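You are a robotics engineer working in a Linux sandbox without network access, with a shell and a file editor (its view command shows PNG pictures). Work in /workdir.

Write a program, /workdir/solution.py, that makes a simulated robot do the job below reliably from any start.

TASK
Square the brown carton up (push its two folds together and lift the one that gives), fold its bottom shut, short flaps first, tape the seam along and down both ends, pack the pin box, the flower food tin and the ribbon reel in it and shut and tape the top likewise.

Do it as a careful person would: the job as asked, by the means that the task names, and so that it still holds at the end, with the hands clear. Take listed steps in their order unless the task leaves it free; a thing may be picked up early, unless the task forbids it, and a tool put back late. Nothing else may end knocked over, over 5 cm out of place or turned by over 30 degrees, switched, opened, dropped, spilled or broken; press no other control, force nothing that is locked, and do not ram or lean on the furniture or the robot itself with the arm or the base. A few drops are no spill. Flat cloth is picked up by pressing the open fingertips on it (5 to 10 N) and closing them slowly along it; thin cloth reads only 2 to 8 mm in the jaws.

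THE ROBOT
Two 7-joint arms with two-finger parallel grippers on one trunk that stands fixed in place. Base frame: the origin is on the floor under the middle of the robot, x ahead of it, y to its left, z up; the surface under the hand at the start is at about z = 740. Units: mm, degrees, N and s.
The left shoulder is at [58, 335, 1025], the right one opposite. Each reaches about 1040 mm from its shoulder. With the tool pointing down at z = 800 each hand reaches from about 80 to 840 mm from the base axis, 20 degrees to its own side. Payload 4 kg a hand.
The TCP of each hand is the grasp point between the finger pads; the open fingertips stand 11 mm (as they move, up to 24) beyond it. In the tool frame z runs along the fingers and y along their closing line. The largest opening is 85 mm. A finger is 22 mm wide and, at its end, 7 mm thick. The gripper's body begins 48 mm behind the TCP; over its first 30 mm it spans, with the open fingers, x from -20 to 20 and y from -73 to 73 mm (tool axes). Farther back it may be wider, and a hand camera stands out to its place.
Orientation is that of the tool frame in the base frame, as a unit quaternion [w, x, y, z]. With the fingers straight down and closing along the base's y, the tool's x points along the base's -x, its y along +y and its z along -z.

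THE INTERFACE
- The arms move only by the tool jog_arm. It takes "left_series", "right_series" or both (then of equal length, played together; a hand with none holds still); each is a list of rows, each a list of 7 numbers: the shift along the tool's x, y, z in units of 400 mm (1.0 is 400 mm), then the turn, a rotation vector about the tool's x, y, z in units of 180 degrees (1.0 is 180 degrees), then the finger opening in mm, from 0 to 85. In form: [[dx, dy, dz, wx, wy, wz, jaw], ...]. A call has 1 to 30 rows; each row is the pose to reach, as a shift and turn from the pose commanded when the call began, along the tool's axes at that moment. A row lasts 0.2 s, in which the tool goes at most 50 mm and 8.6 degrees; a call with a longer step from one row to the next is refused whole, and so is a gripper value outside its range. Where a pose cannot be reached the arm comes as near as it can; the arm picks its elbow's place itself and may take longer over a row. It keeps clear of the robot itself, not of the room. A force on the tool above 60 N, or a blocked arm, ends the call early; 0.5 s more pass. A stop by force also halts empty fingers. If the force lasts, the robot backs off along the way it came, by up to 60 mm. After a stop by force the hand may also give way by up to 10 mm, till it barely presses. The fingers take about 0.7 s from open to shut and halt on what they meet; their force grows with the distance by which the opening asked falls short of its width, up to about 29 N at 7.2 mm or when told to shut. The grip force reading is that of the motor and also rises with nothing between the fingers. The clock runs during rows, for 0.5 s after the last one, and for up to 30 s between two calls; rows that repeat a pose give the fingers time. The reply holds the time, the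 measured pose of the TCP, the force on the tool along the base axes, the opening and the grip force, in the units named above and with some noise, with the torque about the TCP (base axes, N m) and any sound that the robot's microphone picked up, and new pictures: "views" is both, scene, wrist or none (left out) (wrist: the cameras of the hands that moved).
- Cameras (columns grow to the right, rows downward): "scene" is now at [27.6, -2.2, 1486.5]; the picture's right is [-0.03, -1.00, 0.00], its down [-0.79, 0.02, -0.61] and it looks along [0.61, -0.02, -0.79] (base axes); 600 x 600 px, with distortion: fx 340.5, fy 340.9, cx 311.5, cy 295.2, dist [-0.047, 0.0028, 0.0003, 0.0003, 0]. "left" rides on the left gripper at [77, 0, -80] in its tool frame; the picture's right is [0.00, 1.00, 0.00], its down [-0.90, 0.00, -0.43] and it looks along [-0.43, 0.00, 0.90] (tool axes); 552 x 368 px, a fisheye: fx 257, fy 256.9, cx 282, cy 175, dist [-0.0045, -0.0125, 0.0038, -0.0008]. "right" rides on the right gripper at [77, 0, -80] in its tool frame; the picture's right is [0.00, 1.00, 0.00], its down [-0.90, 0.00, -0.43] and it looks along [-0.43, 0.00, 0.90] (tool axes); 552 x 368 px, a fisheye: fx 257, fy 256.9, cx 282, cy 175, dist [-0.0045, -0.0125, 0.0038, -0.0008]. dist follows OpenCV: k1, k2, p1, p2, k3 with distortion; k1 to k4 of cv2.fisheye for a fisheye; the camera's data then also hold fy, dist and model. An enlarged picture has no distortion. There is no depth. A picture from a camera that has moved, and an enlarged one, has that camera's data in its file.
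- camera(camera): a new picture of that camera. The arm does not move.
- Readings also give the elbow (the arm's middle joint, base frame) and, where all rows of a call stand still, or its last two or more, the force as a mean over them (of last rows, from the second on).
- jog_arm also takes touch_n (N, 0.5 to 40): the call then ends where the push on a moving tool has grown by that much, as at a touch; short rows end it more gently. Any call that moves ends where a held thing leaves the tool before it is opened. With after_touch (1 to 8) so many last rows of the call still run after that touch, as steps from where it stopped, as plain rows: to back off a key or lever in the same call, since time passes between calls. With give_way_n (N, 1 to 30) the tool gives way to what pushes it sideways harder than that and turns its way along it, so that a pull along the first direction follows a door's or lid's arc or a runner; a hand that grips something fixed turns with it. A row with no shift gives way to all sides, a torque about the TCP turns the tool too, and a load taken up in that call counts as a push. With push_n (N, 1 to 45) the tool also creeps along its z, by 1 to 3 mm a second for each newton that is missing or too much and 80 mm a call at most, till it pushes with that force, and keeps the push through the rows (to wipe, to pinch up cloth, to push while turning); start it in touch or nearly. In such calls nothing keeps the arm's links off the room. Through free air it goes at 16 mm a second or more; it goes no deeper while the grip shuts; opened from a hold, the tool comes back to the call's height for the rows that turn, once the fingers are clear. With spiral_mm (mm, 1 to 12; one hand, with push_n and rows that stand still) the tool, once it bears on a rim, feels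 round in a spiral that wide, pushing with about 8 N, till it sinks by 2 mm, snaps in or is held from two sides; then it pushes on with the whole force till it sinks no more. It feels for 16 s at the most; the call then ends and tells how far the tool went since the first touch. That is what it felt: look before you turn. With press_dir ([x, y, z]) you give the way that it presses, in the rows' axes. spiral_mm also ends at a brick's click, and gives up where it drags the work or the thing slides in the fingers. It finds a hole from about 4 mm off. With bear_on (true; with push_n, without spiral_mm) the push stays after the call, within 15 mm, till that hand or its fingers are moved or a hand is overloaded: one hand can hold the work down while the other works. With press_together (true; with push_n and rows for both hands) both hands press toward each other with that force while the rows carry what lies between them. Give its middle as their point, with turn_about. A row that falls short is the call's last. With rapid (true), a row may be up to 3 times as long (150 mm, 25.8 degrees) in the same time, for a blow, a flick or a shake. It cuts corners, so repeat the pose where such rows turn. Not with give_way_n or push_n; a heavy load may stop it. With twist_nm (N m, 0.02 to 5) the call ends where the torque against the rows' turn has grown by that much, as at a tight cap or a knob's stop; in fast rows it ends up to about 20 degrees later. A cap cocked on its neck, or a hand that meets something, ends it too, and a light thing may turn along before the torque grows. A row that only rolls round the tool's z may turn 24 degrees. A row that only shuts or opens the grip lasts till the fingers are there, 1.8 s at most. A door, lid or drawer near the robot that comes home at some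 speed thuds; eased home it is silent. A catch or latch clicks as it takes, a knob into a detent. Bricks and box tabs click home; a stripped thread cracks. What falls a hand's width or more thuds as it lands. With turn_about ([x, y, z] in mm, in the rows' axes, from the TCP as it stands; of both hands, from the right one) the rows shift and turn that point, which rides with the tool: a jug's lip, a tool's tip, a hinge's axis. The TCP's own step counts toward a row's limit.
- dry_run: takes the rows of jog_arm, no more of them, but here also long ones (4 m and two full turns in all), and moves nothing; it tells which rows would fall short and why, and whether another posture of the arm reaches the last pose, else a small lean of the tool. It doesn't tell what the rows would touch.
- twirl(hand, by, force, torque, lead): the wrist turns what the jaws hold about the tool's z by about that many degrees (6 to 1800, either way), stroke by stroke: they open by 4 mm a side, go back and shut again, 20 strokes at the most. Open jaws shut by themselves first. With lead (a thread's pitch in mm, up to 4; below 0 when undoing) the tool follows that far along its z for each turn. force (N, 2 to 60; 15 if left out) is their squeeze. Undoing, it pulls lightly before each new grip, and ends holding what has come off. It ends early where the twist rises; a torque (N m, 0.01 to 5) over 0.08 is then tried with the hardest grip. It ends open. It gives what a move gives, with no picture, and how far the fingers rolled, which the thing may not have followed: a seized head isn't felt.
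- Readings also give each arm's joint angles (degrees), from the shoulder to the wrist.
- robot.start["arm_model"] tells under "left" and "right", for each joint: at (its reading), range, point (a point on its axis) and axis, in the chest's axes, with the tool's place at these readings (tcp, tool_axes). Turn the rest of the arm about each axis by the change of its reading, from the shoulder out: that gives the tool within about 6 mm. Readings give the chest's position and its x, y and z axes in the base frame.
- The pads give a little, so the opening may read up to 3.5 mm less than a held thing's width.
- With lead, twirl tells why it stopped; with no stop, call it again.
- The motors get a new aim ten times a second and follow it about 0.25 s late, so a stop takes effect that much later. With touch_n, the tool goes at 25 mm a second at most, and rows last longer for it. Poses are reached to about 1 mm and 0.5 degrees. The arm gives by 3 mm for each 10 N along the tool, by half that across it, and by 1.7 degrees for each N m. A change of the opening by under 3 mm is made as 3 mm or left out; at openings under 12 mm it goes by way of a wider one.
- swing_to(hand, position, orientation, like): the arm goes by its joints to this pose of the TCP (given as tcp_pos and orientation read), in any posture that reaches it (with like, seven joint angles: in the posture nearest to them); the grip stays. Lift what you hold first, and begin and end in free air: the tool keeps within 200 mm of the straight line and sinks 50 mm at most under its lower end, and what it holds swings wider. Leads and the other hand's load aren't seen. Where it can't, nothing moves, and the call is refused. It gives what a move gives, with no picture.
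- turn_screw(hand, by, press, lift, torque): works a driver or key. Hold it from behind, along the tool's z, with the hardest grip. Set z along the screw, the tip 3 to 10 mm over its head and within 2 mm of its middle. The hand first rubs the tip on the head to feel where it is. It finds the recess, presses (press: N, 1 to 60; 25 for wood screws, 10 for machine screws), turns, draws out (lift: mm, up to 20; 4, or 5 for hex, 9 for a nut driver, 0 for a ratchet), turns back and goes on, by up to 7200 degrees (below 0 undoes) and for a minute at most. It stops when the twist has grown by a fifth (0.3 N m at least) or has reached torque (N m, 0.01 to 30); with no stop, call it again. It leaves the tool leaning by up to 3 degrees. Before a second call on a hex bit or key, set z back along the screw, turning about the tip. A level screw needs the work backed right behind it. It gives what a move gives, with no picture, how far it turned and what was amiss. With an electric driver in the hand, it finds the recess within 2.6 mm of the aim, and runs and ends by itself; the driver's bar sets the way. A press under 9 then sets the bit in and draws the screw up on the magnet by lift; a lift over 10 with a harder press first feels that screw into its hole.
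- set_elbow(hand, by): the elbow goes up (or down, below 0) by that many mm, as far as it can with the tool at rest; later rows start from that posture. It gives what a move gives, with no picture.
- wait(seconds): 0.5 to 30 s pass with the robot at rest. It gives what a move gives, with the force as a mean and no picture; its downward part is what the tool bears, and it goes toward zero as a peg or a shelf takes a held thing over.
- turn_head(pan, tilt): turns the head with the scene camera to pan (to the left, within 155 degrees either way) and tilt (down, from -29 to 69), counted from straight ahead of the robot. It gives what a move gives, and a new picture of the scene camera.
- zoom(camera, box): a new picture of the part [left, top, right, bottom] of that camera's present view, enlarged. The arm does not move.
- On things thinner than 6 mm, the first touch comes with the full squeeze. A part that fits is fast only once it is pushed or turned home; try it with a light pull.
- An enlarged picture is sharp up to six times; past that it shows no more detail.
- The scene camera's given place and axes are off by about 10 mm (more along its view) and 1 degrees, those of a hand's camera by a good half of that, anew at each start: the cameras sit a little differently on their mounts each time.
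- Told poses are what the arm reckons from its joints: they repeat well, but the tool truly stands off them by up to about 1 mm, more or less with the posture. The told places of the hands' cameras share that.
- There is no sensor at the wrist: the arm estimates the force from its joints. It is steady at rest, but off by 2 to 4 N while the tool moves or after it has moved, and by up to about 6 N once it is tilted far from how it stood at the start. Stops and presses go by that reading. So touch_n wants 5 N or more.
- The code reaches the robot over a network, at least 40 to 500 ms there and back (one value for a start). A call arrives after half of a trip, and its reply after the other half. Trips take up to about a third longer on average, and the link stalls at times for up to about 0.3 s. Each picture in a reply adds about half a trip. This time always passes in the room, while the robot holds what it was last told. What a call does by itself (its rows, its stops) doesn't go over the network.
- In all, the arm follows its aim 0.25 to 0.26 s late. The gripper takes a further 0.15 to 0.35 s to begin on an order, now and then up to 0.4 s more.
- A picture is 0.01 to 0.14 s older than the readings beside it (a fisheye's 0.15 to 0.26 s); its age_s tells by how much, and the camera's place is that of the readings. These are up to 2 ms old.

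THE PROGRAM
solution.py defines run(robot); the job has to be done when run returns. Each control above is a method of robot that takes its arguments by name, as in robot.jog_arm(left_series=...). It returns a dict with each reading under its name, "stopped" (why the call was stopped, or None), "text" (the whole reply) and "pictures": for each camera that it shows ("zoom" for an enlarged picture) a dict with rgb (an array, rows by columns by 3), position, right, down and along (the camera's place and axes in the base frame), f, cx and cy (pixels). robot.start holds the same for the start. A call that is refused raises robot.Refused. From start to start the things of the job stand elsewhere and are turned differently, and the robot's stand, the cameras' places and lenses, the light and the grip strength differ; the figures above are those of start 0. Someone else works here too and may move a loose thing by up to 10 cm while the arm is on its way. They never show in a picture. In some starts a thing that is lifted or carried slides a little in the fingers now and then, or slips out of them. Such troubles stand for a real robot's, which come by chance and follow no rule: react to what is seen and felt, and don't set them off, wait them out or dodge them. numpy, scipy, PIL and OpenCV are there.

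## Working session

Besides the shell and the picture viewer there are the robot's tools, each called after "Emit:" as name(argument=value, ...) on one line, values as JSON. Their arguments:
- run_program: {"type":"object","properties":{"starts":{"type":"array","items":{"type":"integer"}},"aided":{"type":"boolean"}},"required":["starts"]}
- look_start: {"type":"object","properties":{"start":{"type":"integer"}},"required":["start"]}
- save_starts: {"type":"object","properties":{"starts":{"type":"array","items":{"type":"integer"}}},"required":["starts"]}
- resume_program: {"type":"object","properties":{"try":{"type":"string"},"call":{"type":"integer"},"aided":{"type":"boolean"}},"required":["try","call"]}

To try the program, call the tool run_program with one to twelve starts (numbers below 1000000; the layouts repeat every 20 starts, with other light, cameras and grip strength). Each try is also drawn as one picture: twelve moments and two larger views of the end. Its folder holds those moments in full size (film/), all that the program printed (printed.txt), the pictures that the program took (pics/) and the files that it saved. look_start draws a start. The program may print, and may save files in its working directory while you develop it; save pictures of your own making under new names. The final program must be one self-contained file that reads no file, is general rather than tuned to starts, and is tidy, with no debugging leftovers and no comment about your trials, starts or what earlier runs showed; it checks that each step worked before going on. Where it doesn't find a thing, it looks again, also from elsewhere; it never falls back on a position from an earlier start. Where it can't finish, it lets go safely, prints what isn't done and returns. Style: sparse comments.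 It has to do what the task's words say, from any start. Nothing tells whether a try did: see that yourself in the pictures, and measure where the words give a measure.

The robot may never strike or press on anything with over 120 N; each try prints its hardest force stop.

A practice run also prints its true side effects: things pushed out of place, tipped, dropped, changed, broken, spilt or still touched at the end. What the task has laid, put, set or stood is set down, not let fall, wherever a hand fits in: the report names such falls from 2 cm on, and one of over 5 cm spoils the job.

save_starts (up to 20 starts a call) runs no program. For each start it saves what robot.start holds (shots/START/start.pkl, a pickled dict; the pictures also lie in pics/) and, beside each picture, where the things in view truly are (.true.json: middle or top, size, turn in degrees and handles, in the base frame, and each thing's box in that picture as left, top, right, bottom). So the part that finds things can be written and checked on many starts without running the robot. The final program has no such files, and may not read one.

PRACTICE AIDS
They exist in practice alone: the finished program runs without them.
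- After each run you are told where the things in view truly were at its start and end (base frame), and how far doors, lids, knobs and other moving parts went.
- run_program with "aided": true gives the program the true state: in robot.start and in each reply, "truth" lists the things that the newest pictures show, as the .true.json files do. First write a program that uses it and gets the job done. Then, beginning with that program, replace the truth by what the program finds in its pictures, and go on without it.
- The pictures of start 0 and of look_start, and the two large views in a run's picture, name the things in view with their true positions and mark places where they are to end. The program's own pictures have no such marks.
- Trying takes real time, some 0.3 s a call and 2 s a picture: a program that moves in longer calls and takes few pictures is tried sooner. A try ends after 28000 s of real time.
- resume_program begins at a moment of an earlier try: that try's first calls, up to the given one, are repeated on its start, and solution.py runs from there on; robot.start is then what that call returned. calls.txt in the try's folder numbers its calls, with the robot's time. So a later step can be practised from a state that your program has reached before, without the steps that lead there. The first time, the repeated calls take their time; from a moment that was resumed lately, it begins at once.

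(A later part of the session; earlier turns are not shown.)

```bash
cd /workdir; sed -n 1,440p dev/parts/f_job.py
```

```text
# ---------------------------------------------------------------- the job

SEAM_YAW, RIGHTING_YAW = -170, -195
TAIL = 49
TRIES = 4


class Job:
    def __init__(self, robot):
        self.arms, self.eyes = Arms(robot), Eyes(robot)
        self.carton, self.gun, self.leaflet, self.goods = Carton(), Gun(), leaflet(), goods()
        self.troubles = Failed, robot.Refused
        self.edge = self.spot = None
        self.put_back = {}
        self.gun_in_hand = None

    # ---- looking

    def loose(self):
        return [self.gun] + [thing for thing in self.goods if not thing.packed]

    def around(self, thing):
        return np.vstack([other.posts() for other in (self.carton, self.leaflet, *self.loose()) if other is not thing])

    def park(self):
        arms = self.arms
        goals = {hand: Pose(vec(430, -60 + side * 400, 1060), down(side * 180), arms.aim[hand].jaw)
                 for hand, side in SIDE.items()}
        for hand in filter(arms.flipped, SIDE):
            arms.swing(hand, goals[hand])
        arms.fly(goals)

    def calibrate(self):
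        eye, views = np.array(self.eyes.scene['position']), []
        for x, z in ((440, 1100), (580, 880), (400, 880)):
            goals = {}
            for hand, side in SIDE.items():
                p = vec(x, -110 + side * 150, z)
                back = unit(eye - p)
                goals[hand] = Pose(p, frame(np.cross(back, np.cross(-side * Y, back)), back), CALIBRATION_JAW)
            self.arms.fly(goals, hold=2)
            views.append((self.eyes.shot(vec(x, -110, z), 270), [self.arms.pose(hand) for hand in SIDE]))
        if self.eyes.calibrate(views) > 2.5:
            raise Failed('the camera does not agree with the hands')

    def survey(self):
        self.park()
        picture = self.eyes.overview()
        line = picture.fit(TABLE_EDGE, Place(vec(370, -130, TABLE), np.eye(3)), 130, 8)
        self.edge = line.p[0] - (line.p[1] + 130) * line.R[0, 1] / line.R[1, 1]
        starts = [Place(vec(x, y, self.leaflet.place.p[2]), np.eye(3)) for x in (700, 830) for y in (-250, -50)]
        self.leaflet.place = picture.best(self.leaflet.model, [
            picture.fit(self.leaflet.model, start, 110, 20, finest=1) for start in starts])
        for thing in [self.carton] + self.loose():
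            self.find(thing, picture)

    def find(self, thing, picture):
        """Search the overview for a thing and, failing that, the hands' views of the table."""
        for hand, y in ((None, 0), ('left', 120), ('right', -130), ('right', -420)):
            if hand:
                self.arms.fly({hand: holding(vec(620, y, 1050), X, -20, 0, 85)})
                picture = self.eyes.look_from(hand)
                self.park()
            place = picture.best(thing.model, [picture.search(thing, rest) for rest in thing.rests()])
            if picture.score(thing.model, place) > thing.least_score - 0.1:
                thing.place = place
                with suppress(Failed):
                    return self.locate(thing)
                if hand and picture.score(thing.model, place) > thing.least_score:
                    return picture
        raise Failed(f'the {thing.name} is not to be seen')

    def locate(self, thing, hand=None):
        """Measure a thing's place anew; it may have been moved. hand helps out if it is hidden. Returns the picture."""
        for camera in [None] * 3 + [hand]:
            before = thing.middle()
            picture = self.eyes.look_from(camera) if camera else self.eyes.look(before, thing.radius() + 50)
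            place = picture.best(thing.model, [picture.fit(thing.model, thing.place, reach, min(turn, thing.symmetry))
                                               for reach, turn in ((14, 5), (110, 35))])
            if picture.score(thing.model, place) < thing.least_score:
                continue
            thing.place = place
            if camera or norm(thing.middle() - before) < 45:
                if thing is self.carton and thing.skew < 10:
                    self.tell_ends(picture)
                if thing is self.carton and thing.squared:
                    self.fit_skew(picture, np.clip(thing.skew + np.array((-2, 0, 2)), 82, 96), 8, 2)
                return picture
        raise Failed(f'the {thing.name} is not where it was')

    def tell_ends(self, picture):
        """The slots between the upper flaps of the flat carton lie off its middle, toward the short wall."""
        carton = self.carton
        slots = np.array([(HALF_D - HALF_U, end * h, 4) for end in (BOTTOM, TOP) for h in range(60, 115, 5)])
        shade = picture.rgb.sum(2)
        lines = [np.array([carton.middle() + (slots + X * k) @ (R @ carton.place.R).T for k in range(-5, 6)])
                 for R in (np.eye(3), rot(Z, 180))]
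        this_way, other_way = (np.ptp(np.log(picture.sample(shade, line) + 0.01).mean(1)) for line in lines)
        if other_way > this_way:
            turned_round = Place(carton.place.p + carton.place.R[:, 0] * 2 * HALF_D, rot(Z, 180) @ carton.place.R)
            carton.place = picture.fit(carton.model, turned_round, 14, 5)

    def fit_skew(self, picture, angles, reach, turn):
        """Keep the angle of opening at which the carton fits the picture best. Returns that fit's score."""
        carton = self.carton
        fits = {}
        for skew in angles:
            model = carton_model(skew, carton.folds)
            place = picture.fit(model, carton.place, reach, turn, finest=0.5)
            fits[skew] = picture.score(model, place), place
        carton.skew = max(fits, key=lambda skew: fits[skew][0])
        score, carton.place = fits[carton.skew]
        carton.reshape()
        return score

    def measure_skew(self):
        """Measure how far the lying carton stands open."""
        picture = self.eyes.look(at_height(self.carton.place.p, TABLE + HALF_D), 270)
        if self.fit_skew(picture, range(2, 100, 3), 14, 4) < Carton.least_score + 0.2:
            self.fit_skew(picture, range(2, 100, 5), 110, 25)
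            if self.fit_skew(picture, range(2, 100, 3), 14, 4) < Carton.least_score:
                raise Failed('the carton is not where it was')

    def measure_folds(self, picture, end, flaps, angles=range(0, 100, 3)):
        carton = self.carton
        for i in flaps:
            scores = {}
            for carton.folds[end][i] in angles:
                scores[carton.folds[end][i]] = picture.score(carton_model(carton.skew, carton.folds), carton.place)
            carton.folds[end][i] = max(scores, key=scores.get)
        carton.reshape()
        carton.place = picture.fit(carton.model, carton.place, 5, 2)
        return [carton.folds[end][i] for i in flaps]

    def approach(self, thing, hover):
        """Bring the hands over a thing and look again from there."""
        for _ in range(3):
            before = thing.place
            self.arms.fly(hover())
            self.locate(thing, 'left' if thing in self.goods else None)
            if norm(thing.place.p - before.p) + 100 * norm(rotvec(before.R.T @ thing.place.R)) < 15:
                return
            self.arms.shift({hand: Z * 60 for hand in hover()})
        raise Failed(f'the {thing.name} does not stay in place')

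    def stand_by(self, **yaws):
        """Both hands beside and above the carton, pointing down, at these yaws or as they are."""
        arms, middle = self.arms, at_height(self.carton.middle(), max(self.carton.place.p[2] + 150, 960))
        goals = {hand: Pose(middle + Y * side * 270, down(yaws.get(hand, tilt_and_yaw(hand, arms.aim[hand].R)[1])),
                            arms.aim[hand].jaw) for hand, side in SIDE.items()}
        arms.fly(goals)
        if any(map(arms.flipped, SIDE)):
            self.park()
            arms.fly(goals)

    # ---- squaring up

    def arrange(self):
        """Drag the flat carton under two fingertips till its folds face the hands, with room for them."""
        for _ in range(9):
            start = vec(*self.carton.middle()[:2], heading(self.carton.place.R[:, 0]))
            fixed = np.vstack([self.leaflet.posts()[:21], self.gun.posts()])
            route = drag_route(start, fixed, [thing.posts() for thing in self.goods], self.edge)
            thing = max(self.goods, key=lambda thing: hindrance(route, thing.posts()))
            if hindrance(route, thing.posts()) > 0:
                self.set_aside(thing, route)
            elif len(route) > 1:
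                self.drag(route[np.maximum.accumulate(abs(route[:, 2] - start[2])) <= 60])
            else:
                return
            self.park()
            picture = self.eyes.overview()
            self.locate(self.carton)
            for thing in self.loose():
                thing.place = picture.fit(thing.model, thing.place, 70, min(thing.symmetry, 25))
        raise Failed('there is no room at the folds')

    def set_aside(self, thing, route=None):
        self.pick(thing)
        shift = free_spot(thing, route, self.around(thing), self.edge)
        self.put_back['left'] = shifted(self.put_back['left'], shift)
        self.set_down('left', 60)
        thing.place = Place(thing.place.p + shift, thing.place.R)

    def drag(self, route):
        def spots(stage, bearing):
            u, h = 135 * cos(bearing), 92 * sin(bearing)
            return {hand: vec(*stage[:2], TABLE + np.interp(side * u, (-HALF_U - HALF_D, -30), (7, 12)))
                    + rot(Z, stage[2]) @ vec(u, h, 0) * side for hand, side in SIDE.items()}

        def merit(bearing):
            pairs = np.array([list(spots(stage, bearing).values()) for stage in route])
            return (pairs[:, 0, 1] - pairs[:, 1, 1]).min() - 4 * excess(pairs[..., 0], self.edge + 30, 680).max()

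        def hands(stage, lift):
            return {hand: touching(leaning(-Y * SIDE[hand], 12, Y * SIDE[hand]), 0, spot + Z * lift, Z)
                    for hand, spot in spots(stage, bearing).items()}

        bearing = max(range(0, 360, 10), key=merit)
        before = self.carton.middle()
        self.stand_by(left=270, right=-270)
        self.arms.fly(hands(route[0], 70))
        self.locate(self.carton)
        if norm(self.carton.middle() - before) > 20:
            return
        self.arms.together([hands(route[0], 6)])
        self.arms.together([hands(route[0], -4)], step=4, hold=1)
        route[1:-1] = (route[:-2] + route[1:-1] + route[2:]) / 3
        lag = route[-1] - route[-2]
        beyond = route[-1] + 6 * lag / norm(lag * (1, 1, 2))
        self.arms.together([hands(stage, -4) for stage in (*route[1:], beyond)], step=14, hold=1)
        self.arms.together([hands(route[-1], 10), hands(route[-1], 120)])
        R = rot(Z, route[-1][2])
        self.carton.place = Place(vec(*route[-1][:2], self.carton.place.p[2]) - R[:, 0] * HALF_D, R)

    def at_fold(self, side, along, height, lean):
        """A hand with the inner edges of its fingertips at a line across the lying carton."""
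        p, R = self.carton.place
        outward = -side * R[:, 0]
        hand = leaning(-outward, lean, outward)
        return Pose(at_height(p, TABLE + height) + R[:, 0] * along - hand @ vec(-11, 0, tip_length(70)), hand, 70)

    def opening(self, skew):
        """The hands at the folds as the carton opens, pressing less the further it is open."""
        press = np.interp(skew, (10, 20, 30, 45, 90), (18, 13, 9, 6, 4))
        lean = np.interp(skew, (25, 75), (8, 27))
        behind = HALF_U + np.interp(skew, (10, 60, 90), (0, 2, 4))
        height = BOARD + 2 * HALF_D * sin(skew) - np.interp(skew, (30, 75), (0, 7))
        return {'left': self.at_fold(1, press - behind, 22 * sin(lean) + 0.7, lean),
                'right': self.at_fold(-1, HALF_U + 2 * HALF_D * cos(skew) + 4 * sin(skew) - press, height, 15)}

    def push_folds(self, rise):
        """Push the folds together and lift the right one. Returns whether it gave."""
        arms, carton = self.arms, self.carton

        def hands(press, lift):
            return {'left': self.at_fold(1, press - HALF_U, 3.3 + lift, 8),
                    'right': self.at_fold(-1, HALF_U + 2 * HALF_D * cos(carton.skew) - press,
                                          2 * HALF_D * sin(carton.skew) + rise + lift, 15)}

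        def span():
            left, right = (arms.pose(hand).p + arms.pose(hand).R @ vec(-11, 0, tip_length(70)) for hand in SIDE)
            return norm(left - right)

        def squeeze():
            return (arms.force('left') - arms.force('right')) @ Y

        self.approach(carton, lambda: hands(-9, 75))
        arms.together([hands(-9, 55)])
        if arms.together([hands(-8, 10)], step=5, touch_n=10):
            raise Failed('something is in the way of the fingers')
        arms.together([hands(-8, 0)], step=5)
        arms.together([hands(18, 0)], step=5, hold=2)
        if squeeze() < 20:
            raise Failed('the folds are not between the hands')
        flat = span()
        lifted = [self.opening(carton.skew + k) for k in (6, 10, 15)]
        arms.together(lifted, step=3, hold=2)
        if 300 < span() < flat - 2 and squeeze() > 12:
            return True
        arms.together(lifted[::-1] + [hands(4, 0), hands(-9, 0), hands(-9, 75)], step=8)
        return False

    def open_up(self):
        arms, carton = self.arms, self.carton
        self.stand_by(left=270, right=-270)
        if not any(self.push_folds(rise) for rise in (4.6, 6.1, 3.1)):
            raise Failed('the folds do not give')
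        arms.together([self.opening(skew) for skew in range(carton.skew + 20, 90, 5)], step=8, turn=3, hold=1)
        u = carton.place.R[:, 0]
        arms.move({'right': [shifted(self.opening(skew)['right'], u * 12) for skew in range(80, 29, -10)]}, step=15)
        arms.shift({'right': u * 50 + Z * 130})
        self.measure_skew()
        if carton.skew < 25:
            raise Failed('the carton fell flat again')

    def on_corner(self, skew, sink, lean, jaw, back=0):
        """The right hand astride the upper right corner, with one fingertip on the upper wall."""
        p, R = self.carton.place
        u = R[:, 0]
        spot = at_height(p, TABLE + 7.7 - sink) + u * (HALF_U - 35) + 2 * HALF_D * (u * cos(skew) + Z * sin(skew))
        hand = leaning(-u, lean, R[:, 1])
        return Pose(spot + (u * cos(lean) - Z * sin(lean)) * jaw / 2 - hand[:, 2] * (tip_length(jaw) + back), hand, jaw)

    def bend_over(self):
        """The folds spring back, so they are bent well past square and brought back."""
        arms, carton = self.arms, self.carton
        u = carton.place.R[:, 0]

        def pushing(skew, back=0):
            half = min(skew, 90) / 2
            jaw = 2 * (35 * sin(half) + 3.9 * cos(half))
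            return self.on_corner(skew, np.interp(skew, (70, 95), (0, 9)), 90 - half, jaw, back)

        def drawing(skew, sink):
            # Nearer upright the fingertip would fold under.
            return self.on_corner(skew, sink, np.interp(skew, (105, 130), (33, 22)), 80)

        backstop = self.opening(90)['left']
        if norm(arms.aim['left'].p - backstop.p) > 15:
            self.stand_by(left=270, right=-180)
            arms.fly({'left': shifted(backstop, Z * 90 - u * 15)})
            arms.move({'left': [shifted(backstop, -u * 12), shifted(backstop, -u * 4)]}, step=12)
        arms.fly({'right': shifted(pushing(carton.skew, 55), Z * 70)})
        arms.move({'right': [pushing(carton.skew, 45)]})
        arms.move({'right': [pushing(skew) for skew in np.linspace(carton.skew, 95, 19)]}, step=8)
        arms.move({'right': [between(pushing(95), drawing(95, 10), k) for k in np.linspace(0.1, 1, 10)]}, hold=2)
        arms.move({'left': [shifted(arms.aim['left'], Z * 10 - u * 15), shifted(arms.aim['left'], Z * 190 - u * 110)]})
        arms.move({'right': [drawing(skew, np.interp(skew, (105, 130), (10, 6))) for skew in range(98, 141, 3)]},
                  hold=16)
        arms.move({'right': [drawing(skew, 4) for skew in range(138, 89, -6)]}, hold=1)
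        arms.move({'right': [drawing(90, -10), drawing(90, -90)]}, step=20)
        self.stand_by(left=90, right=-90)
        self.measure_skew()

    def square(self):
        carton = self.carton
        if carton.skew < 10:
            self.arrange()
        if carton.skew < 25:
            self.open_up()
        for slack in (5, 5, 9):
            self.bend_over()
            carton.squared = abs(carton.skew - 90) < slack
            if carton.squared:
                return
        raise Failed('the carton does not stay square')

    # ---- turning the carton

    def roll(self):
        """Tip the carton a quarter turn away from the robot between both hands, and set it on the work spot."""
        arms, carton = self.arms, self.carton
        axis = np.argmax(abs(carton.place.R[1]))
        if axis == 1:
            raise Failed('the carton lies with its ends toward the hands')
        off_middle = 25 if abs(carton.place.R[2, 2]) > 0.9 else 0
        half = (HALF_U if axis == 0 else HALF_D) + BOARD + 0.2

        def hands(middle, across, degrees, gap):
            up = rot(across, degrees - 45) @ Z
            grip = middle + rot(across, degrees) @ Z * off_middle
            poses = {}
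            for hand, side in SIDE.items():
                R = frame(-side * across * cos(40) - up * sin(40), up)
                poses[hand] = Pose(grip + side * across * (half + gap) - R @ vec(11, 0, tip_length(60)), R, 60)
            return poses

        def across():
            return toward(carton.place.R[:, axis], Y)

        self.spot = work_spot(np.vstack([thing.posts() for thing in self.loose()]), self.edge,
                              self.leaflet.posts()[:, 0].min() - 10)
        self.stand_by(left=90, right=-90)
        self.approach(carton, lambda: hands(carton.middle() + Z * 60, across(), 0, 70))
        start, first = carton.middle(), across()
        depths = [carton.extent(rot(first, -degrees) @ -Z) for degrees in range(0, 91, 10)]
        carry, goal = TABLE + max(depths) + 11, at_height(self.spot, TABLE + depths[-1])
        arms.together([hands(start, first, 0, 25)])
        free = arms.force('left') - arms.force('right')
        arms.together([hands(start, first, 0, -4.5)], step=6, hold=2)
        if (arms.force('left') - arms.force('right') - free) @ first < 5:
            arms.together([hands(start, first, 0, -7)], step=6, hold=2)
            half -= 2.5
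        arms.together([hands(at_height(start, carry), first, 0, -4.5)], step=15)
        arms.together([hands(at_height(start + (goal - start) * k, carry), unit(first + (Y - first) * k), 90 * k, -4.5)
                       for k in (1 / 3, 2 / 3, 1)], step=20, turn=6)
        arms.together([hands(goal + Z * 10, Y, 90, -4.5)], step=15)
        arms.together([hands(goal, Y, 90, -4.5)], step=4, hold=1)
        arms.together([hands(goal, Y, 90, 10)], step=4)
        arms.together([hands(goal, Y, 90, 30), hands(goal + Z * 60, Y, 90, 70)])
        carton.place = Place(goal, rot(Y, 90) @ rot(Z, 90 - heading(first)) @ carton.place.R)
        self.stand_by(left=90, right=-90)
        self.locate(carton)

    def turn_up(self, end):
        for _ in range(3):
            if self.carton.place.R[2, 1] * end < 0.9:
                self.roll()

    def swivel(self, by):
        """Turn the standing carton on the table by a pinch on a long flap."""
        arms, carton = self.arms, self.carton
        flap = toward(carton.place.R[:, 2], rot(Z, -by / 2) @ vec(-1, -1, 0))
        yaw = min((wrap(heading(flap) + k, -180) for k in (90, -90)), key=lambda yaw: abs(yaw + by / 2 + 200))

        def pinch(share, lift=0, jaw=0):
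            p, R = carton.middle(), carton.place.R
            out = rot(Z, by * share) @ toward(R[:, 2], flap)
            point = p + (at_height(self.spot, p[2]) - p) * share + out * (HALF_D + BOARD / 2)
            along = toward(np.cross(Z, out), direction(yaw + by * share))
            return Pose(point + Z * (HINGE['long'] + FLAP - 8 + lift), frame(-Z, -along), jaw)

        self.stand_by(right=yaw)
        arms.move({'right': [shifted(arms.aim['right'], Z * max(0, pinch(0, 70).p[2] - arms.aim['right'].p[2]))]})
        self.approach(carton, lambda: {'right': pinch(0, 70, 40)})
        if arms.move({'right': [pinch(0, 40, 40), pinch(0, 0, 40)]}, step=10, touch_n=10):
            raise Failed('the fingers met the flap')
        if not 1.5 < arms.grip('right', 0) < 9:
            raise Failed('the flap is not between the fingers')
        arms.move({'right': [pinch(share) for share in np.linspace(0, 1, 15)[1:]]}, step=20)
        arms.grip('right', 40)
        arms.move({'right': [pinch(1, 70, 40)]})
        arms.shift({'right': -Y * 150})
        carton.place = Place(at_height(self.spot, carton.place.p[2]), rot(Z, by) @ carton.place.R)

    def face(self, yaw):
        """Turn the carton till its seam runs at this yaw."""
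        for _ in range(3):
            by = (yaw - heading(self.carton.place.R[:, 0]) + 90) % 180 - 90
            if abs(by) < 9 and norm((self.carton.middle() - self.spot)[:2]) < 25:
                return
            if abs(by) > 60 and (by > 0) != (abs(cos(yaw)) > 0.7):
                by -= 180 * np.sign(by)
            self.swivel(by)
            self.stand_by()
            self.locate(self.carton)
        raise Failed('the carton does not turn')

    # ---- flaps

    def on_flap(self, kind, outward, fold, off, radius, R):
        """Shut fingertips on the outside of a flap of the upper end."""
        hinge = self.carton.middle() + Z * HINGE[kind] + outward * (HALF_U if kind == 'short' else HALF_D)
        normal = outward * cos(fold) + Z * sin(fold)
        return touching(R, 0, hinge + (Z * cos(fold) - outward * sin(fold)) * radius + normal * (BOARD + off), normal)

    def fold_short(self, end):
        """The short flaps spring back too, so they are pushed deep into the carton and held there."""
        arms, carton = self.arms, self.carton

        def hands(fold, off=0, lift=0):
            poses = {}
            for hand, side in SIDE.items():
                outward = toward(carton.place.R[:, 0], Y * side)
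                R = leaning(-outward, np.interp(fold, (100, 150), (15, 10)), outward)
                poses[hand] = shifted(self.on_flap('short', outward, fold, off, 48, R), Z * lift)
            return poses

        self.turn_up(end)
```

```bash
cd /workdir; sed -n 441,870p dev/parts/f_job.py
```

```text
        self.face(-90)
        for deepest in (156, 166):
            self.stand_by(left=270, right=-270)
            self.approach(carton, lambda: hands(0, 45, 50))
            arms.together([hands(0, 20)])
            arms.together([hands(fold) for fold in np.linspace(0, deepest, 21)], step=10, hold=40)
            arms.together([hands(fold) for fold in range(deepest - 10, 60, -10)], step=12)
            arms.together([hands(60, 0, 90)])
            self.stand_by()
            carton.folds[end][1::2] = 85, 85
            carton.reshape()
            if min(self.measure_folds(self.locate(carton), end, (1, 3))) >= 84:
                return
        raise Failed('the short flaps do not stay down')

    def fold_long(self, end):
        arms, carton = self.arms, self.carton

        def hands(fold, off=0, lift=0):
            poses = {}
            for hand, side in SIDE.items():
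                outward = toward(carton.place.R[:, 2], Y * side)
                pose = self.on_flap('long', outward, fold, off, np.interp(fold, (0, 90), (56, 46)),
                                    leaning(-outward, 42, Z))
                poses[hand] = shifted(pose, Z * lift)
            return poses

        if min(carton.folds[end][1::2]) < 84:
            self.fold_short(end)
        self.face(SEAM_YAW)
        self.stand_by(left=100, right=-80)
        self.approach(carton, lambda: hands(0, 70, 30))
        arms.together([hands(0, 15)])
        if arms.together([hands(fold) for fold in range(0, 51, 5)], step=6, touch_n=20):
            arms.together([hands(10, 10), hands(10, 50, 20)], step=10)
            carton.folds[end][1::2] = 78, 78
            raise Failed('the long flaps jam on the short ones')
        arms.together([hands(fold) for fold in range(55, 101, 5)], step=6, hold=2)
        arms.together([hands(fold) for fold in range(90, 30, -10)], step=10)
        arms.together([hands(30, 50, 20)])
        self.stand_by()
        carton.folds[end][::2] = 47, 47
        carton.reshape()
        if min(self.measure_folds(self.locate(carton), end, (0, 2))) < 33:
            raise Failed('the long flaps are not folded')

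    # ---- taping

    def grip_gun(self, point, facing=1, shallow=0):
        arms, gun = self.arms, self.gun

        def grasp(lift):
            p, R = gun.place
            return Pose(p + R @ point + Z * (shallow + lift), frame(-Z, facing * R[:, 0]), 50)

        self.stand_by(right=-180)
        self.approach(gun, lambda: {'right': grasp(130)})
        arms.move({'right': [grasp(65)]})
        if arms.move({'right': [grasp(0)]}, step=5, touch_n=10):
            raise Failed('the fingers met the tape gun')
        if not 18 < arms.grip('right', 0) < 27:
            raise Failed('the tape gun is not in the fingers')
        arms.carrying.add('right')
        # It comes down nose first and slides forward as it settles.
        self.put_back.setdefault('right', shifted(grasp(2), -8 * gun.place.R[:, 0]))

    def turn_gun_over(self):
        """Hang the gun by the end of its handle, swing it under the hand and lay it down on its other side."""
        arms, gun, facing = self.arms, self.gun, np.sign(self.gun.place.R[0, 0])
        goal, shallow = Place(self.spot + vec(45, -265, GUN_HEIGHT), rot(Z, -15)), 11

        def raised(place, degrees, lean, camera):
            nose, length = direction(heading(place.R[:, 0])), ROLLER[0] + ROLLER_RADIUS - HANDLE_END[0]
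            swing = (length * nose - GUN_HEIGHT * Z) * (1 - cos(degrees)) + length * Z * sin(degrees)
            return Pose(place.p + place.R @ HANDLE_END + swing + Z * shallow, leaning(nose, lean, camera * nose), 0)

        self.grip_gun(HANDLE_END, facing, shallow)
        arms.move({'right': [raised(gun.place, degrees, 0, facing) for degrees in range(10, 51, 10)]}, step=15)
        arms.shift({'right': Z * 65}, step=15)
        lowering = [raised(goal, degrees, 0.75 * degrees, -facing) for degrees in range(80, -1, -10)]
        arms.fly({'right': shifted(lowering[0], Z * 20)})
        arms.move({'right': lowering[:-1]}, step=15)
        arms.move({'right': lowering[-1:]}, step=4, touch_n=10)
        arms.carrying.discard('right')
        arms.grip('right', 50)
        arms.shift({'right': Z * 130})
        gun.place = goal

    def beside_carton(self, z):
        return vec(500, self.carton.middle()[1] - 205, z)

    def take_gun(self):
        """Bring the gun beside the carton with its nose just off the table, and turn it away from there."""
        arms = self.arms
        if self.gun.place.R[2, 2] < 0:
            self.turn_gun_over()
        self.grip_gun(GUN_GRIP)
        arms.shift({'right': Z * 115}, step=25)
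        arms.move({'right': [Pose(self.beside_carton(arms.aim['right'].p[2]), down(-180), 0)]}, step=15, turn=4)
        arms.move({'right': [Pose(self.beside_carton(TABLE + 200), down(RIGHTING_YAW - 90), 0)]}, turn=6)

    def set_down(self, hand, above=240):
        """Put what the hand took back where it lay."""
        arms, goal = self.arms, self.put_back[hand]
        arms.fly({hand: shifted(goal, Z * above)._replace(jaw=0)})
        arms.move({hand: [shifted(goal, Z * above / 2)._replace(jaw=0)]})
        arms.move({hand: [shifted(goal, Z * 10)._replace(jaw=0)]}, step=12)
        arms.carrying.discard(hand)
        arms.move({hand: [goal._replace(jaw=0)]}, step=5, hold=1)
        arms.grip(hand, goal.jaw)
        del self.put_back[hand]
        arms.shift({hand: Z * 130})

    @staticmethod
    def gun_attitude(seam, pitch):
        """Hanging nose down in the seam's plane; pitch swings the nose along the seam."""
        return frame(np.cross(Z, seam), seam * sin(pitch) - Z * cos(pitch))

    def right_gun(self):
        """The gun droops in the jaws. Swing it against a left fingertip till it hangs square to the hand."""
        arms, middle = self.arms, self.beside_carton(TABLE + 315)
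        plane = direction(RIGHTING_YAW)
        right = np.cross(Z, plane)

        def swung(degrees):
            return rot(Y, -degrees) @ np.diag([1., -1, -1])

        def hand(degrees):
            return Pose(middle, self.gun_attitude(plane, 0) @ swung(degrees).T, 0)

        stop = touching(leaning(-Y, 60, Z), 0, middle - Z * 95 - plane * 12 - right * GUN_HEIGHT, -right)
        clear = shifted(stop, Y * 130 + Z * 70)
        arms.move({'right': [shifted(hand(45), Z * max(0, arms.aim['right'].p[2] - middle[2])), hand(45)]}, step=25)
        arms.fly({'left': clear})
        arms.move({'left': [stop]})
        arms.move({'right': [hand(-17)]}, turn=4, hold=2)
        arms.move({'left': [clear]})
        arms.fly({'left': Pose(at_height(clear.p + Y * 280, 1020), down(100), 0)})
        self.gun_in_hand = Place(-swung(-16) @ GUN_GRIP, swung(-16))

    def measure_gun(self):
        """Measure how the gun sits in the jaws. Returns by how much it is swung, in degrees."""
        tool, held = self.arms.pose('right'), self.gun_in_hand
        guess = Place(tool.p + tool.R @ held.p, tool.R @ held.R)
        picture = self.eyes.look(guess.p, 190)
        place = picture.fit(GUN, guess, 24, 20, tool.R[:, [2, 0, 1]])
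        if picture.score(GUN, place) < 0.55:
            raise Failed('the tape gun does not sit in the jaws as it should')
        self.gun_in_hand = Place((place.p - tool.p) @ tool.R, tool.R.T @ place.R)
        return np.degrees(np.arctan2(self.gun_in_hand.R[2, 0], self.gun_in_hand.R[0, 0]))

    def on_lid(self, along, height):
        return self.carton.middle() + self.carton.seam() * along + Z * (HINGE['long'] + BOARD / 2 + height)

    def roller_at(self, along, height, pitch):
        held = self.gun_in_hand
        R = self.gun_attitude(self.carton.seam(), pitch) @ held.R.T
        return Pose(self.on_lid(along, height) - R @ (held.p + held.R @ ROLLER), R, 0)

    def run_roller(self, *stations, step=4):
        self.arms.move({'right': [self.roller_at(*station) for station in stations]}, step=step, turn=3, hold=2)

    def hold_lid(self, along, R):
        """Press both long flaps down with the left hand, a finger on either side of the seam."""
        def hand(height):
            return touching(R, 56, self.on_lid(along, height), Z)

        self.arms.fly({'left': shifted(hand(90), Y * 150)})
        self.arms.move({'left': [hand(90), hand(55)]})
        self.arms.move({'left': [hand(-10.5)]}, step=6, hold=1)

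    def leave_lid(self):
        pose = self.arms.aim['left']
        self.arms.move({'left': [shifted(pose, Z * 45), shifted(pose, Z * 70 + Y * 190)]}, step=25)

    def tape_far_end(self, right):
        """Feel for the far wall by the torque on the hand and roll up it. Returns the roller's station."""
        arms, wall = self.arms, -HALF_U - BOARD - ROLLER_RADIUS
        for torque in (1.1, 1.4):
            self.run_roller((wall - 12, -TAIL, 5), step=10)
            free, along = arms.moment('right') @ right, wall + 5
            for _ in range(5):
                self.run_roller((along, -TAIL, 5))
                missing = torque - (arms.moment('right') @ right - free)
                if missing < 0.1:
                    break
                along += min(4, missing / 0.1)
            arms.heard.clear()
            self.run_roller((along, -30, 5), (along, -14, 2))
            if 'rip' in arms.heard:
                return along
            self.run_roller((wall - 12, -14, 5))
        raise Failed('the tape does not take on the far end')

    def tape_near_end(self):
        """Swing clear round the edge, which would catch the roller, and roll down the near wall under a steady push."""
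        arms, seam, clear = self.arms, self.carton.seam(), HALF_U + BOARD + ROLLER_RADIUS + 9
        self.run_roller((clear - 14, 12, -54), (clear, 0, -66), (clear, -15, -76))
        heights = [-15] * 11 + [*np.linspace(-17, 2 - TAIL, 14)] + [2 - TAIL] * 5
        arms.play({'right': [self.roller_at(clear, height, -76) for height in heights]},
                  push_n=max(1.0, float(6 + arms.force('right') @ seam)),
                  press_dir=(-seam @ arms.aim['right'].R).tolist())
        arms.forget_aims(['right'])

    def lay_tape(self):
        arms, seam = self.arms, self.carton.seam()
        right, end = np.cross(Z, seam), HALF_U + BOARD
        self.run_roller((-end - 35, -TAIL, 5), step=30)
        free = arms.force('right')
        self.hold_lid(25, leaning(-seam, 15, seam))
        along = self.tape_far_end(right)

        height = ROLLER_RADIUS - 3.5
        self.run_roller((along - 2, -3, -8), (along, 5, -12), (along / 2 - 46, height + 1, -15), step=3)
        for along, pitch in ((-88, -18), (-72, -20), (-52, -20), (-15, -24), (22, -30), (58, -38), (90, -46)):
            self.run_roller((along, height, pitch), step=6)
            height += np.clip(((arms.force('right') - free) @ Z - 8) / 4.5, -2, 4)
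            if along == -52:
                self.leave_lid()
        self.hold_lid(-30, leaning(right, 25, -right))

        self.run_roller((end - 3, height, -49))
        self.tape_near_end()

        arms.heard.clear()
        self.run_roller((end + 27, -TAIL, -70), (end + 57, -10, -58), (end + 72, 40, -50), step=9)
        if 'snap' not in arms.heard:
            self.run_roller((end + 80, 120, -45), step=12)
        self.leave_lid()

    def shows_tape(self, picture, stations):
        """Whether the card along this line differs from that on both sides of it as tape does."""
        right = np.cross(Z, self.carton.seam())
        line = np.array([self.on_lid(*station) for station in stations])
        middle, *flanks = (np.log(np.median(picture.sample(picture.rgb, np.array([
            line + right * offset for offset in offsets])), (0, 1)))
            for offsets in ((-12, -6, 6, 12), (36, 40, 44), (-36, -40, -44)))
        return min(norm(middle - flank) for flank in flanks) > 0.07

    def is_taped(self, end):
        carton = self.carton
        carton.folds[end] = [90] * 4
        carton.reshape()
        picture = self.locate(carton)
        lines = [[(along, 0) for along in range(start, start + 60, 5)] for start in (-95, -30, 35)]
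        lines.append([(HALF_U + BOARD, -depth) for depth in range(30, 42, 2)])
        shut = min(self.measure_folds(picture, end, (0, 2), (47, 90))) == 90
        return shut and all(self.shows_tape(picture, line) for line in lines)

    def tape(self, end):
        arms = self.arms
        self.take_gun()
        for _ in range(3):
            self.right_gun()
            self.locate(self.carton)
            arms.shift({'right': Z * 140})
            arms.fly({'right': self.roller_at(-145, 95, 5)})
            if -26 < self.measure_gun() < -4:
                break
        else:
            raise Failed('the tape gun does not hang straight')
        self.lay_tape()
        arms.shift({'right': Z * 60 - Y * 170})
        self.set_down('right')
        self.stand_by(left=90)
        if not self.is_taped(end):
            raise Failed('the tape does not cover the seam')

    # ---- packing

    def pick(self, thing):
        """Take a thing with the left hand. Returns the hand's lean."""
        arms, stowing = self.arms, self.goods[thing]

        def grasp():
            return best_grasp(thing, stowing, self.around(thing))

        for other in self.goods:
            if thing.symmetry and not (other.symmetry or other.packed) and clearance(grasp()[0], other.posts()) < -2:
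                self.set_aside(other)
        self.approach(thing, lambda: {'left': shifted(grasp()[0], Z * 100)})
        pose, lean = grasp()
        arms.fly({'left': shifted(pose, Z * 55)})
        if arms.move({'left': [pose]}, step=5, touch_n=10):
            raise Failed(f'the fingers met the {thing.name}')
        if abs(arms.grip('left', 0) - stowing.width) > 6:
            raise Failed(f'the {thing.name} is not in the fingers')
        arms.carrying.add('left')
        self.put_back['left'] = shifted(pose, Z)
        arms.shift({'left': Z * 55}, step=12)
        return lean

    def carry(self, thing, goal):
        """Keep a thing low over the table as far as there is room, and only then rise to the goal's height."""
        start, posts = self.arms.aim['left'], self.around(thing)
        beside = goal._replace(p=at_height(goal.p + Y * 170, start.p[2]))
        way = [swept('left', start, beside, share) for share in np.linspace(0, 1, 31)[1:]]
        if way := list(takewhile(lambda pose: clearance(pose, posts) > 20, way)):
            self.arms.fly({'left': way[-1]})
        low = self.arms.aim['left']
        self.arms.move({'left': [low._replace(p=at_height(low.p + (goal.p - low.p) * 0.1, goal.p[2]))]}, step=30)

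    def note_packed(self):
        """Look into the open carton with the left hand's camera."""
        carton, picture = self.carton, self.eyes.look_from('left')
        floor = np.stack(np.meshgrid(np.arange(-92, 93, 3.), np.arange(-62, 63, 3.), 0), -1)[:, :, 0]
        floor = floor @ frame(Z, carton.seam()).T + at_height(carton.middle(), TABLE + 35)
        for thing in self.goods:
            thing.packed |= picture.sample(picture.mask(thing.colour), floor).mean() > 0.025

    def inside(self, stowing, lean, station, lift, jaw=0):
        """The left hand holding a thing so high over the carton's floor."""
        away = -self.carton.seam()
        point = at_height(self.carton.middle(), TABLE + 2 * BOARD + 0.5 + GRASP_HEIGHT + lift) + away * station
        return holding(point, away * stowing.facing, lean, 0, jaw)

    def pack(self, thing):
        arms, stowing = self.arms, self.goods[thing]
        if thing.packed:
            return
        self.face(180)
        self.park()
        inside = partial(self.inside, stowing, self.pick(thing))

        def lift():
            return arms.pose('left').p[2] - inside(0, 0).p[2]

        def gets_down(station):
            arms.move({'left': [inside(station, min(160, lift() + 8))]}, step=15)
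            return not arms.move({'left': [inside(station, 12)]}, step=5, touch_n=12) or lift() < 20

        self.carry(thing, inside(stowing.lower, 195))
        self.locate(self.carton)
        arms.fly({'left': inside(stowing.lower, 195)})
        if any(gets_down(stowing.lower + aside) for aside in (0, -7, 7, 0)):
            arms.move({'left': [inside(stowing.slide, 12)]}, step=3, touch_n=9)
            arms.shift({'left': -Z * (lift() + 1.5)}, step=3, touch_n=7)
        elif lift() > 50:
            arms.move({'left': [inside(stowing.lower, 195)]}, step=15)
            raise Failed(f'the {thing.name} does not go in')
        arms.carrying.discard('left')
        arms.grip('left', stowing.width + 7)
        arms.shift({'left': Z * 45}, step=8)
        arms.move({'left': [inside(stowing.lower, 200, stowing.width + 7)]}, step=15)
        self.note_packed()
        self.stand_by()
        if not thing.packed:
            raise Failed(f'the {thing.name} is not in the carton')

    # ---- the whole

    def let_go(self):
        """Take the hands away upward and put back whatever they carry."""
        arms = self.arms
        arms.forget_aims()
        for hand in SIDE:
            if hand not in arms.carrying and arms.grip(hand, arms.aim[hand].jaw) > arms.aim[hand].jaw + 1.5:
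                arms.grip(hand, min(85, arms.pose(hand).jaw + 12))
        with suppress(OutOfReach):
            arms.move({hand: [shifted(pose, -pose.R[:, 2] * 12), shifted(pose, Z * max(20, 1060 - pose.p[2]))]
                       for hand, pose in arms.aim.items()}, step=20)
        with suppress(OutOfReach):
            arms.shift({hand: Y * side * max(0, 250 - side * (arms.aim[hand].p[1] + 130))
                        for hand, side in SIDE.items()})
        for hand in list(arms.carrying):
            self.set_down(hand)
        self.park()

    def take_stock(self):
        """Find everything anew. A loose thing may be hidden, which only matters once it is wanted."""
        carton, picture = self.carton, self.eyes.overview()

        def find_again(thing):
            try:
                self.locate(thing)
            except Failed:
                self.find(thing, picture)

        if not carton.squared:
            self.measure_skew()
        find_again(carton)
        if carton.place.R[2, 1] > 0.9 and not any(carton.folds[TOP]):
            self.arms.fly({'left': holding(at_height(carton.middle(), TABLE + 230), X, -12, 0, 85)})
            self.note_packed()
            self.park()
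        for thing in self.loose():
            with suppress(Failed):
                if thing is self.gun:
                    self.find(thing, picture)
                else:
                    find_again(thing)

    def attempt(self, name, step, *arguments):
        for tries in range(TRIES):
            try:
                if tries:
                    self.let_go()
                if tries and self.edge:
                    self.take_stock()
                step(*arguments)
                return True
            except self.troubles as trouble:
                print(f'Trying to {name}: {trouble}')
        return False

    def steps(self):
        def shut(end, name):
            return [(f'fold the short {name} flaps', self.fold_short, end),
                    (f'fold the long {name} flaps', self.fold_long, end), (f'tape the {name}', self.tape, end)]

        return [('calibrate the camera', self.calibrate), ('find the things', self.survey),
                ('square the carton up', self.square), ('stand it bottom up', self.turn_up, BOTTOM),
                *shut(BOTTOM, 'bottom'), ('turn it over', self.turn_up, TOP),
                *[(f'pack the {thing.name}', self.pack, thing) for thing in self.goods],
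                *shut(TOP, 'top'), ('take the hands away', self.park)]


def run(robot):
    job = Job(robot)
    steps = job.steps()
    while steps and job.attempt(*steps[0]):
        steps.pop(0)
    if steps:
        job.attempt('let go', job.let_go)
        print('Not done:', '; '.join(step[0] for step in steps))
    else:
        print('Done: the carton is packed and taped shut.')
```

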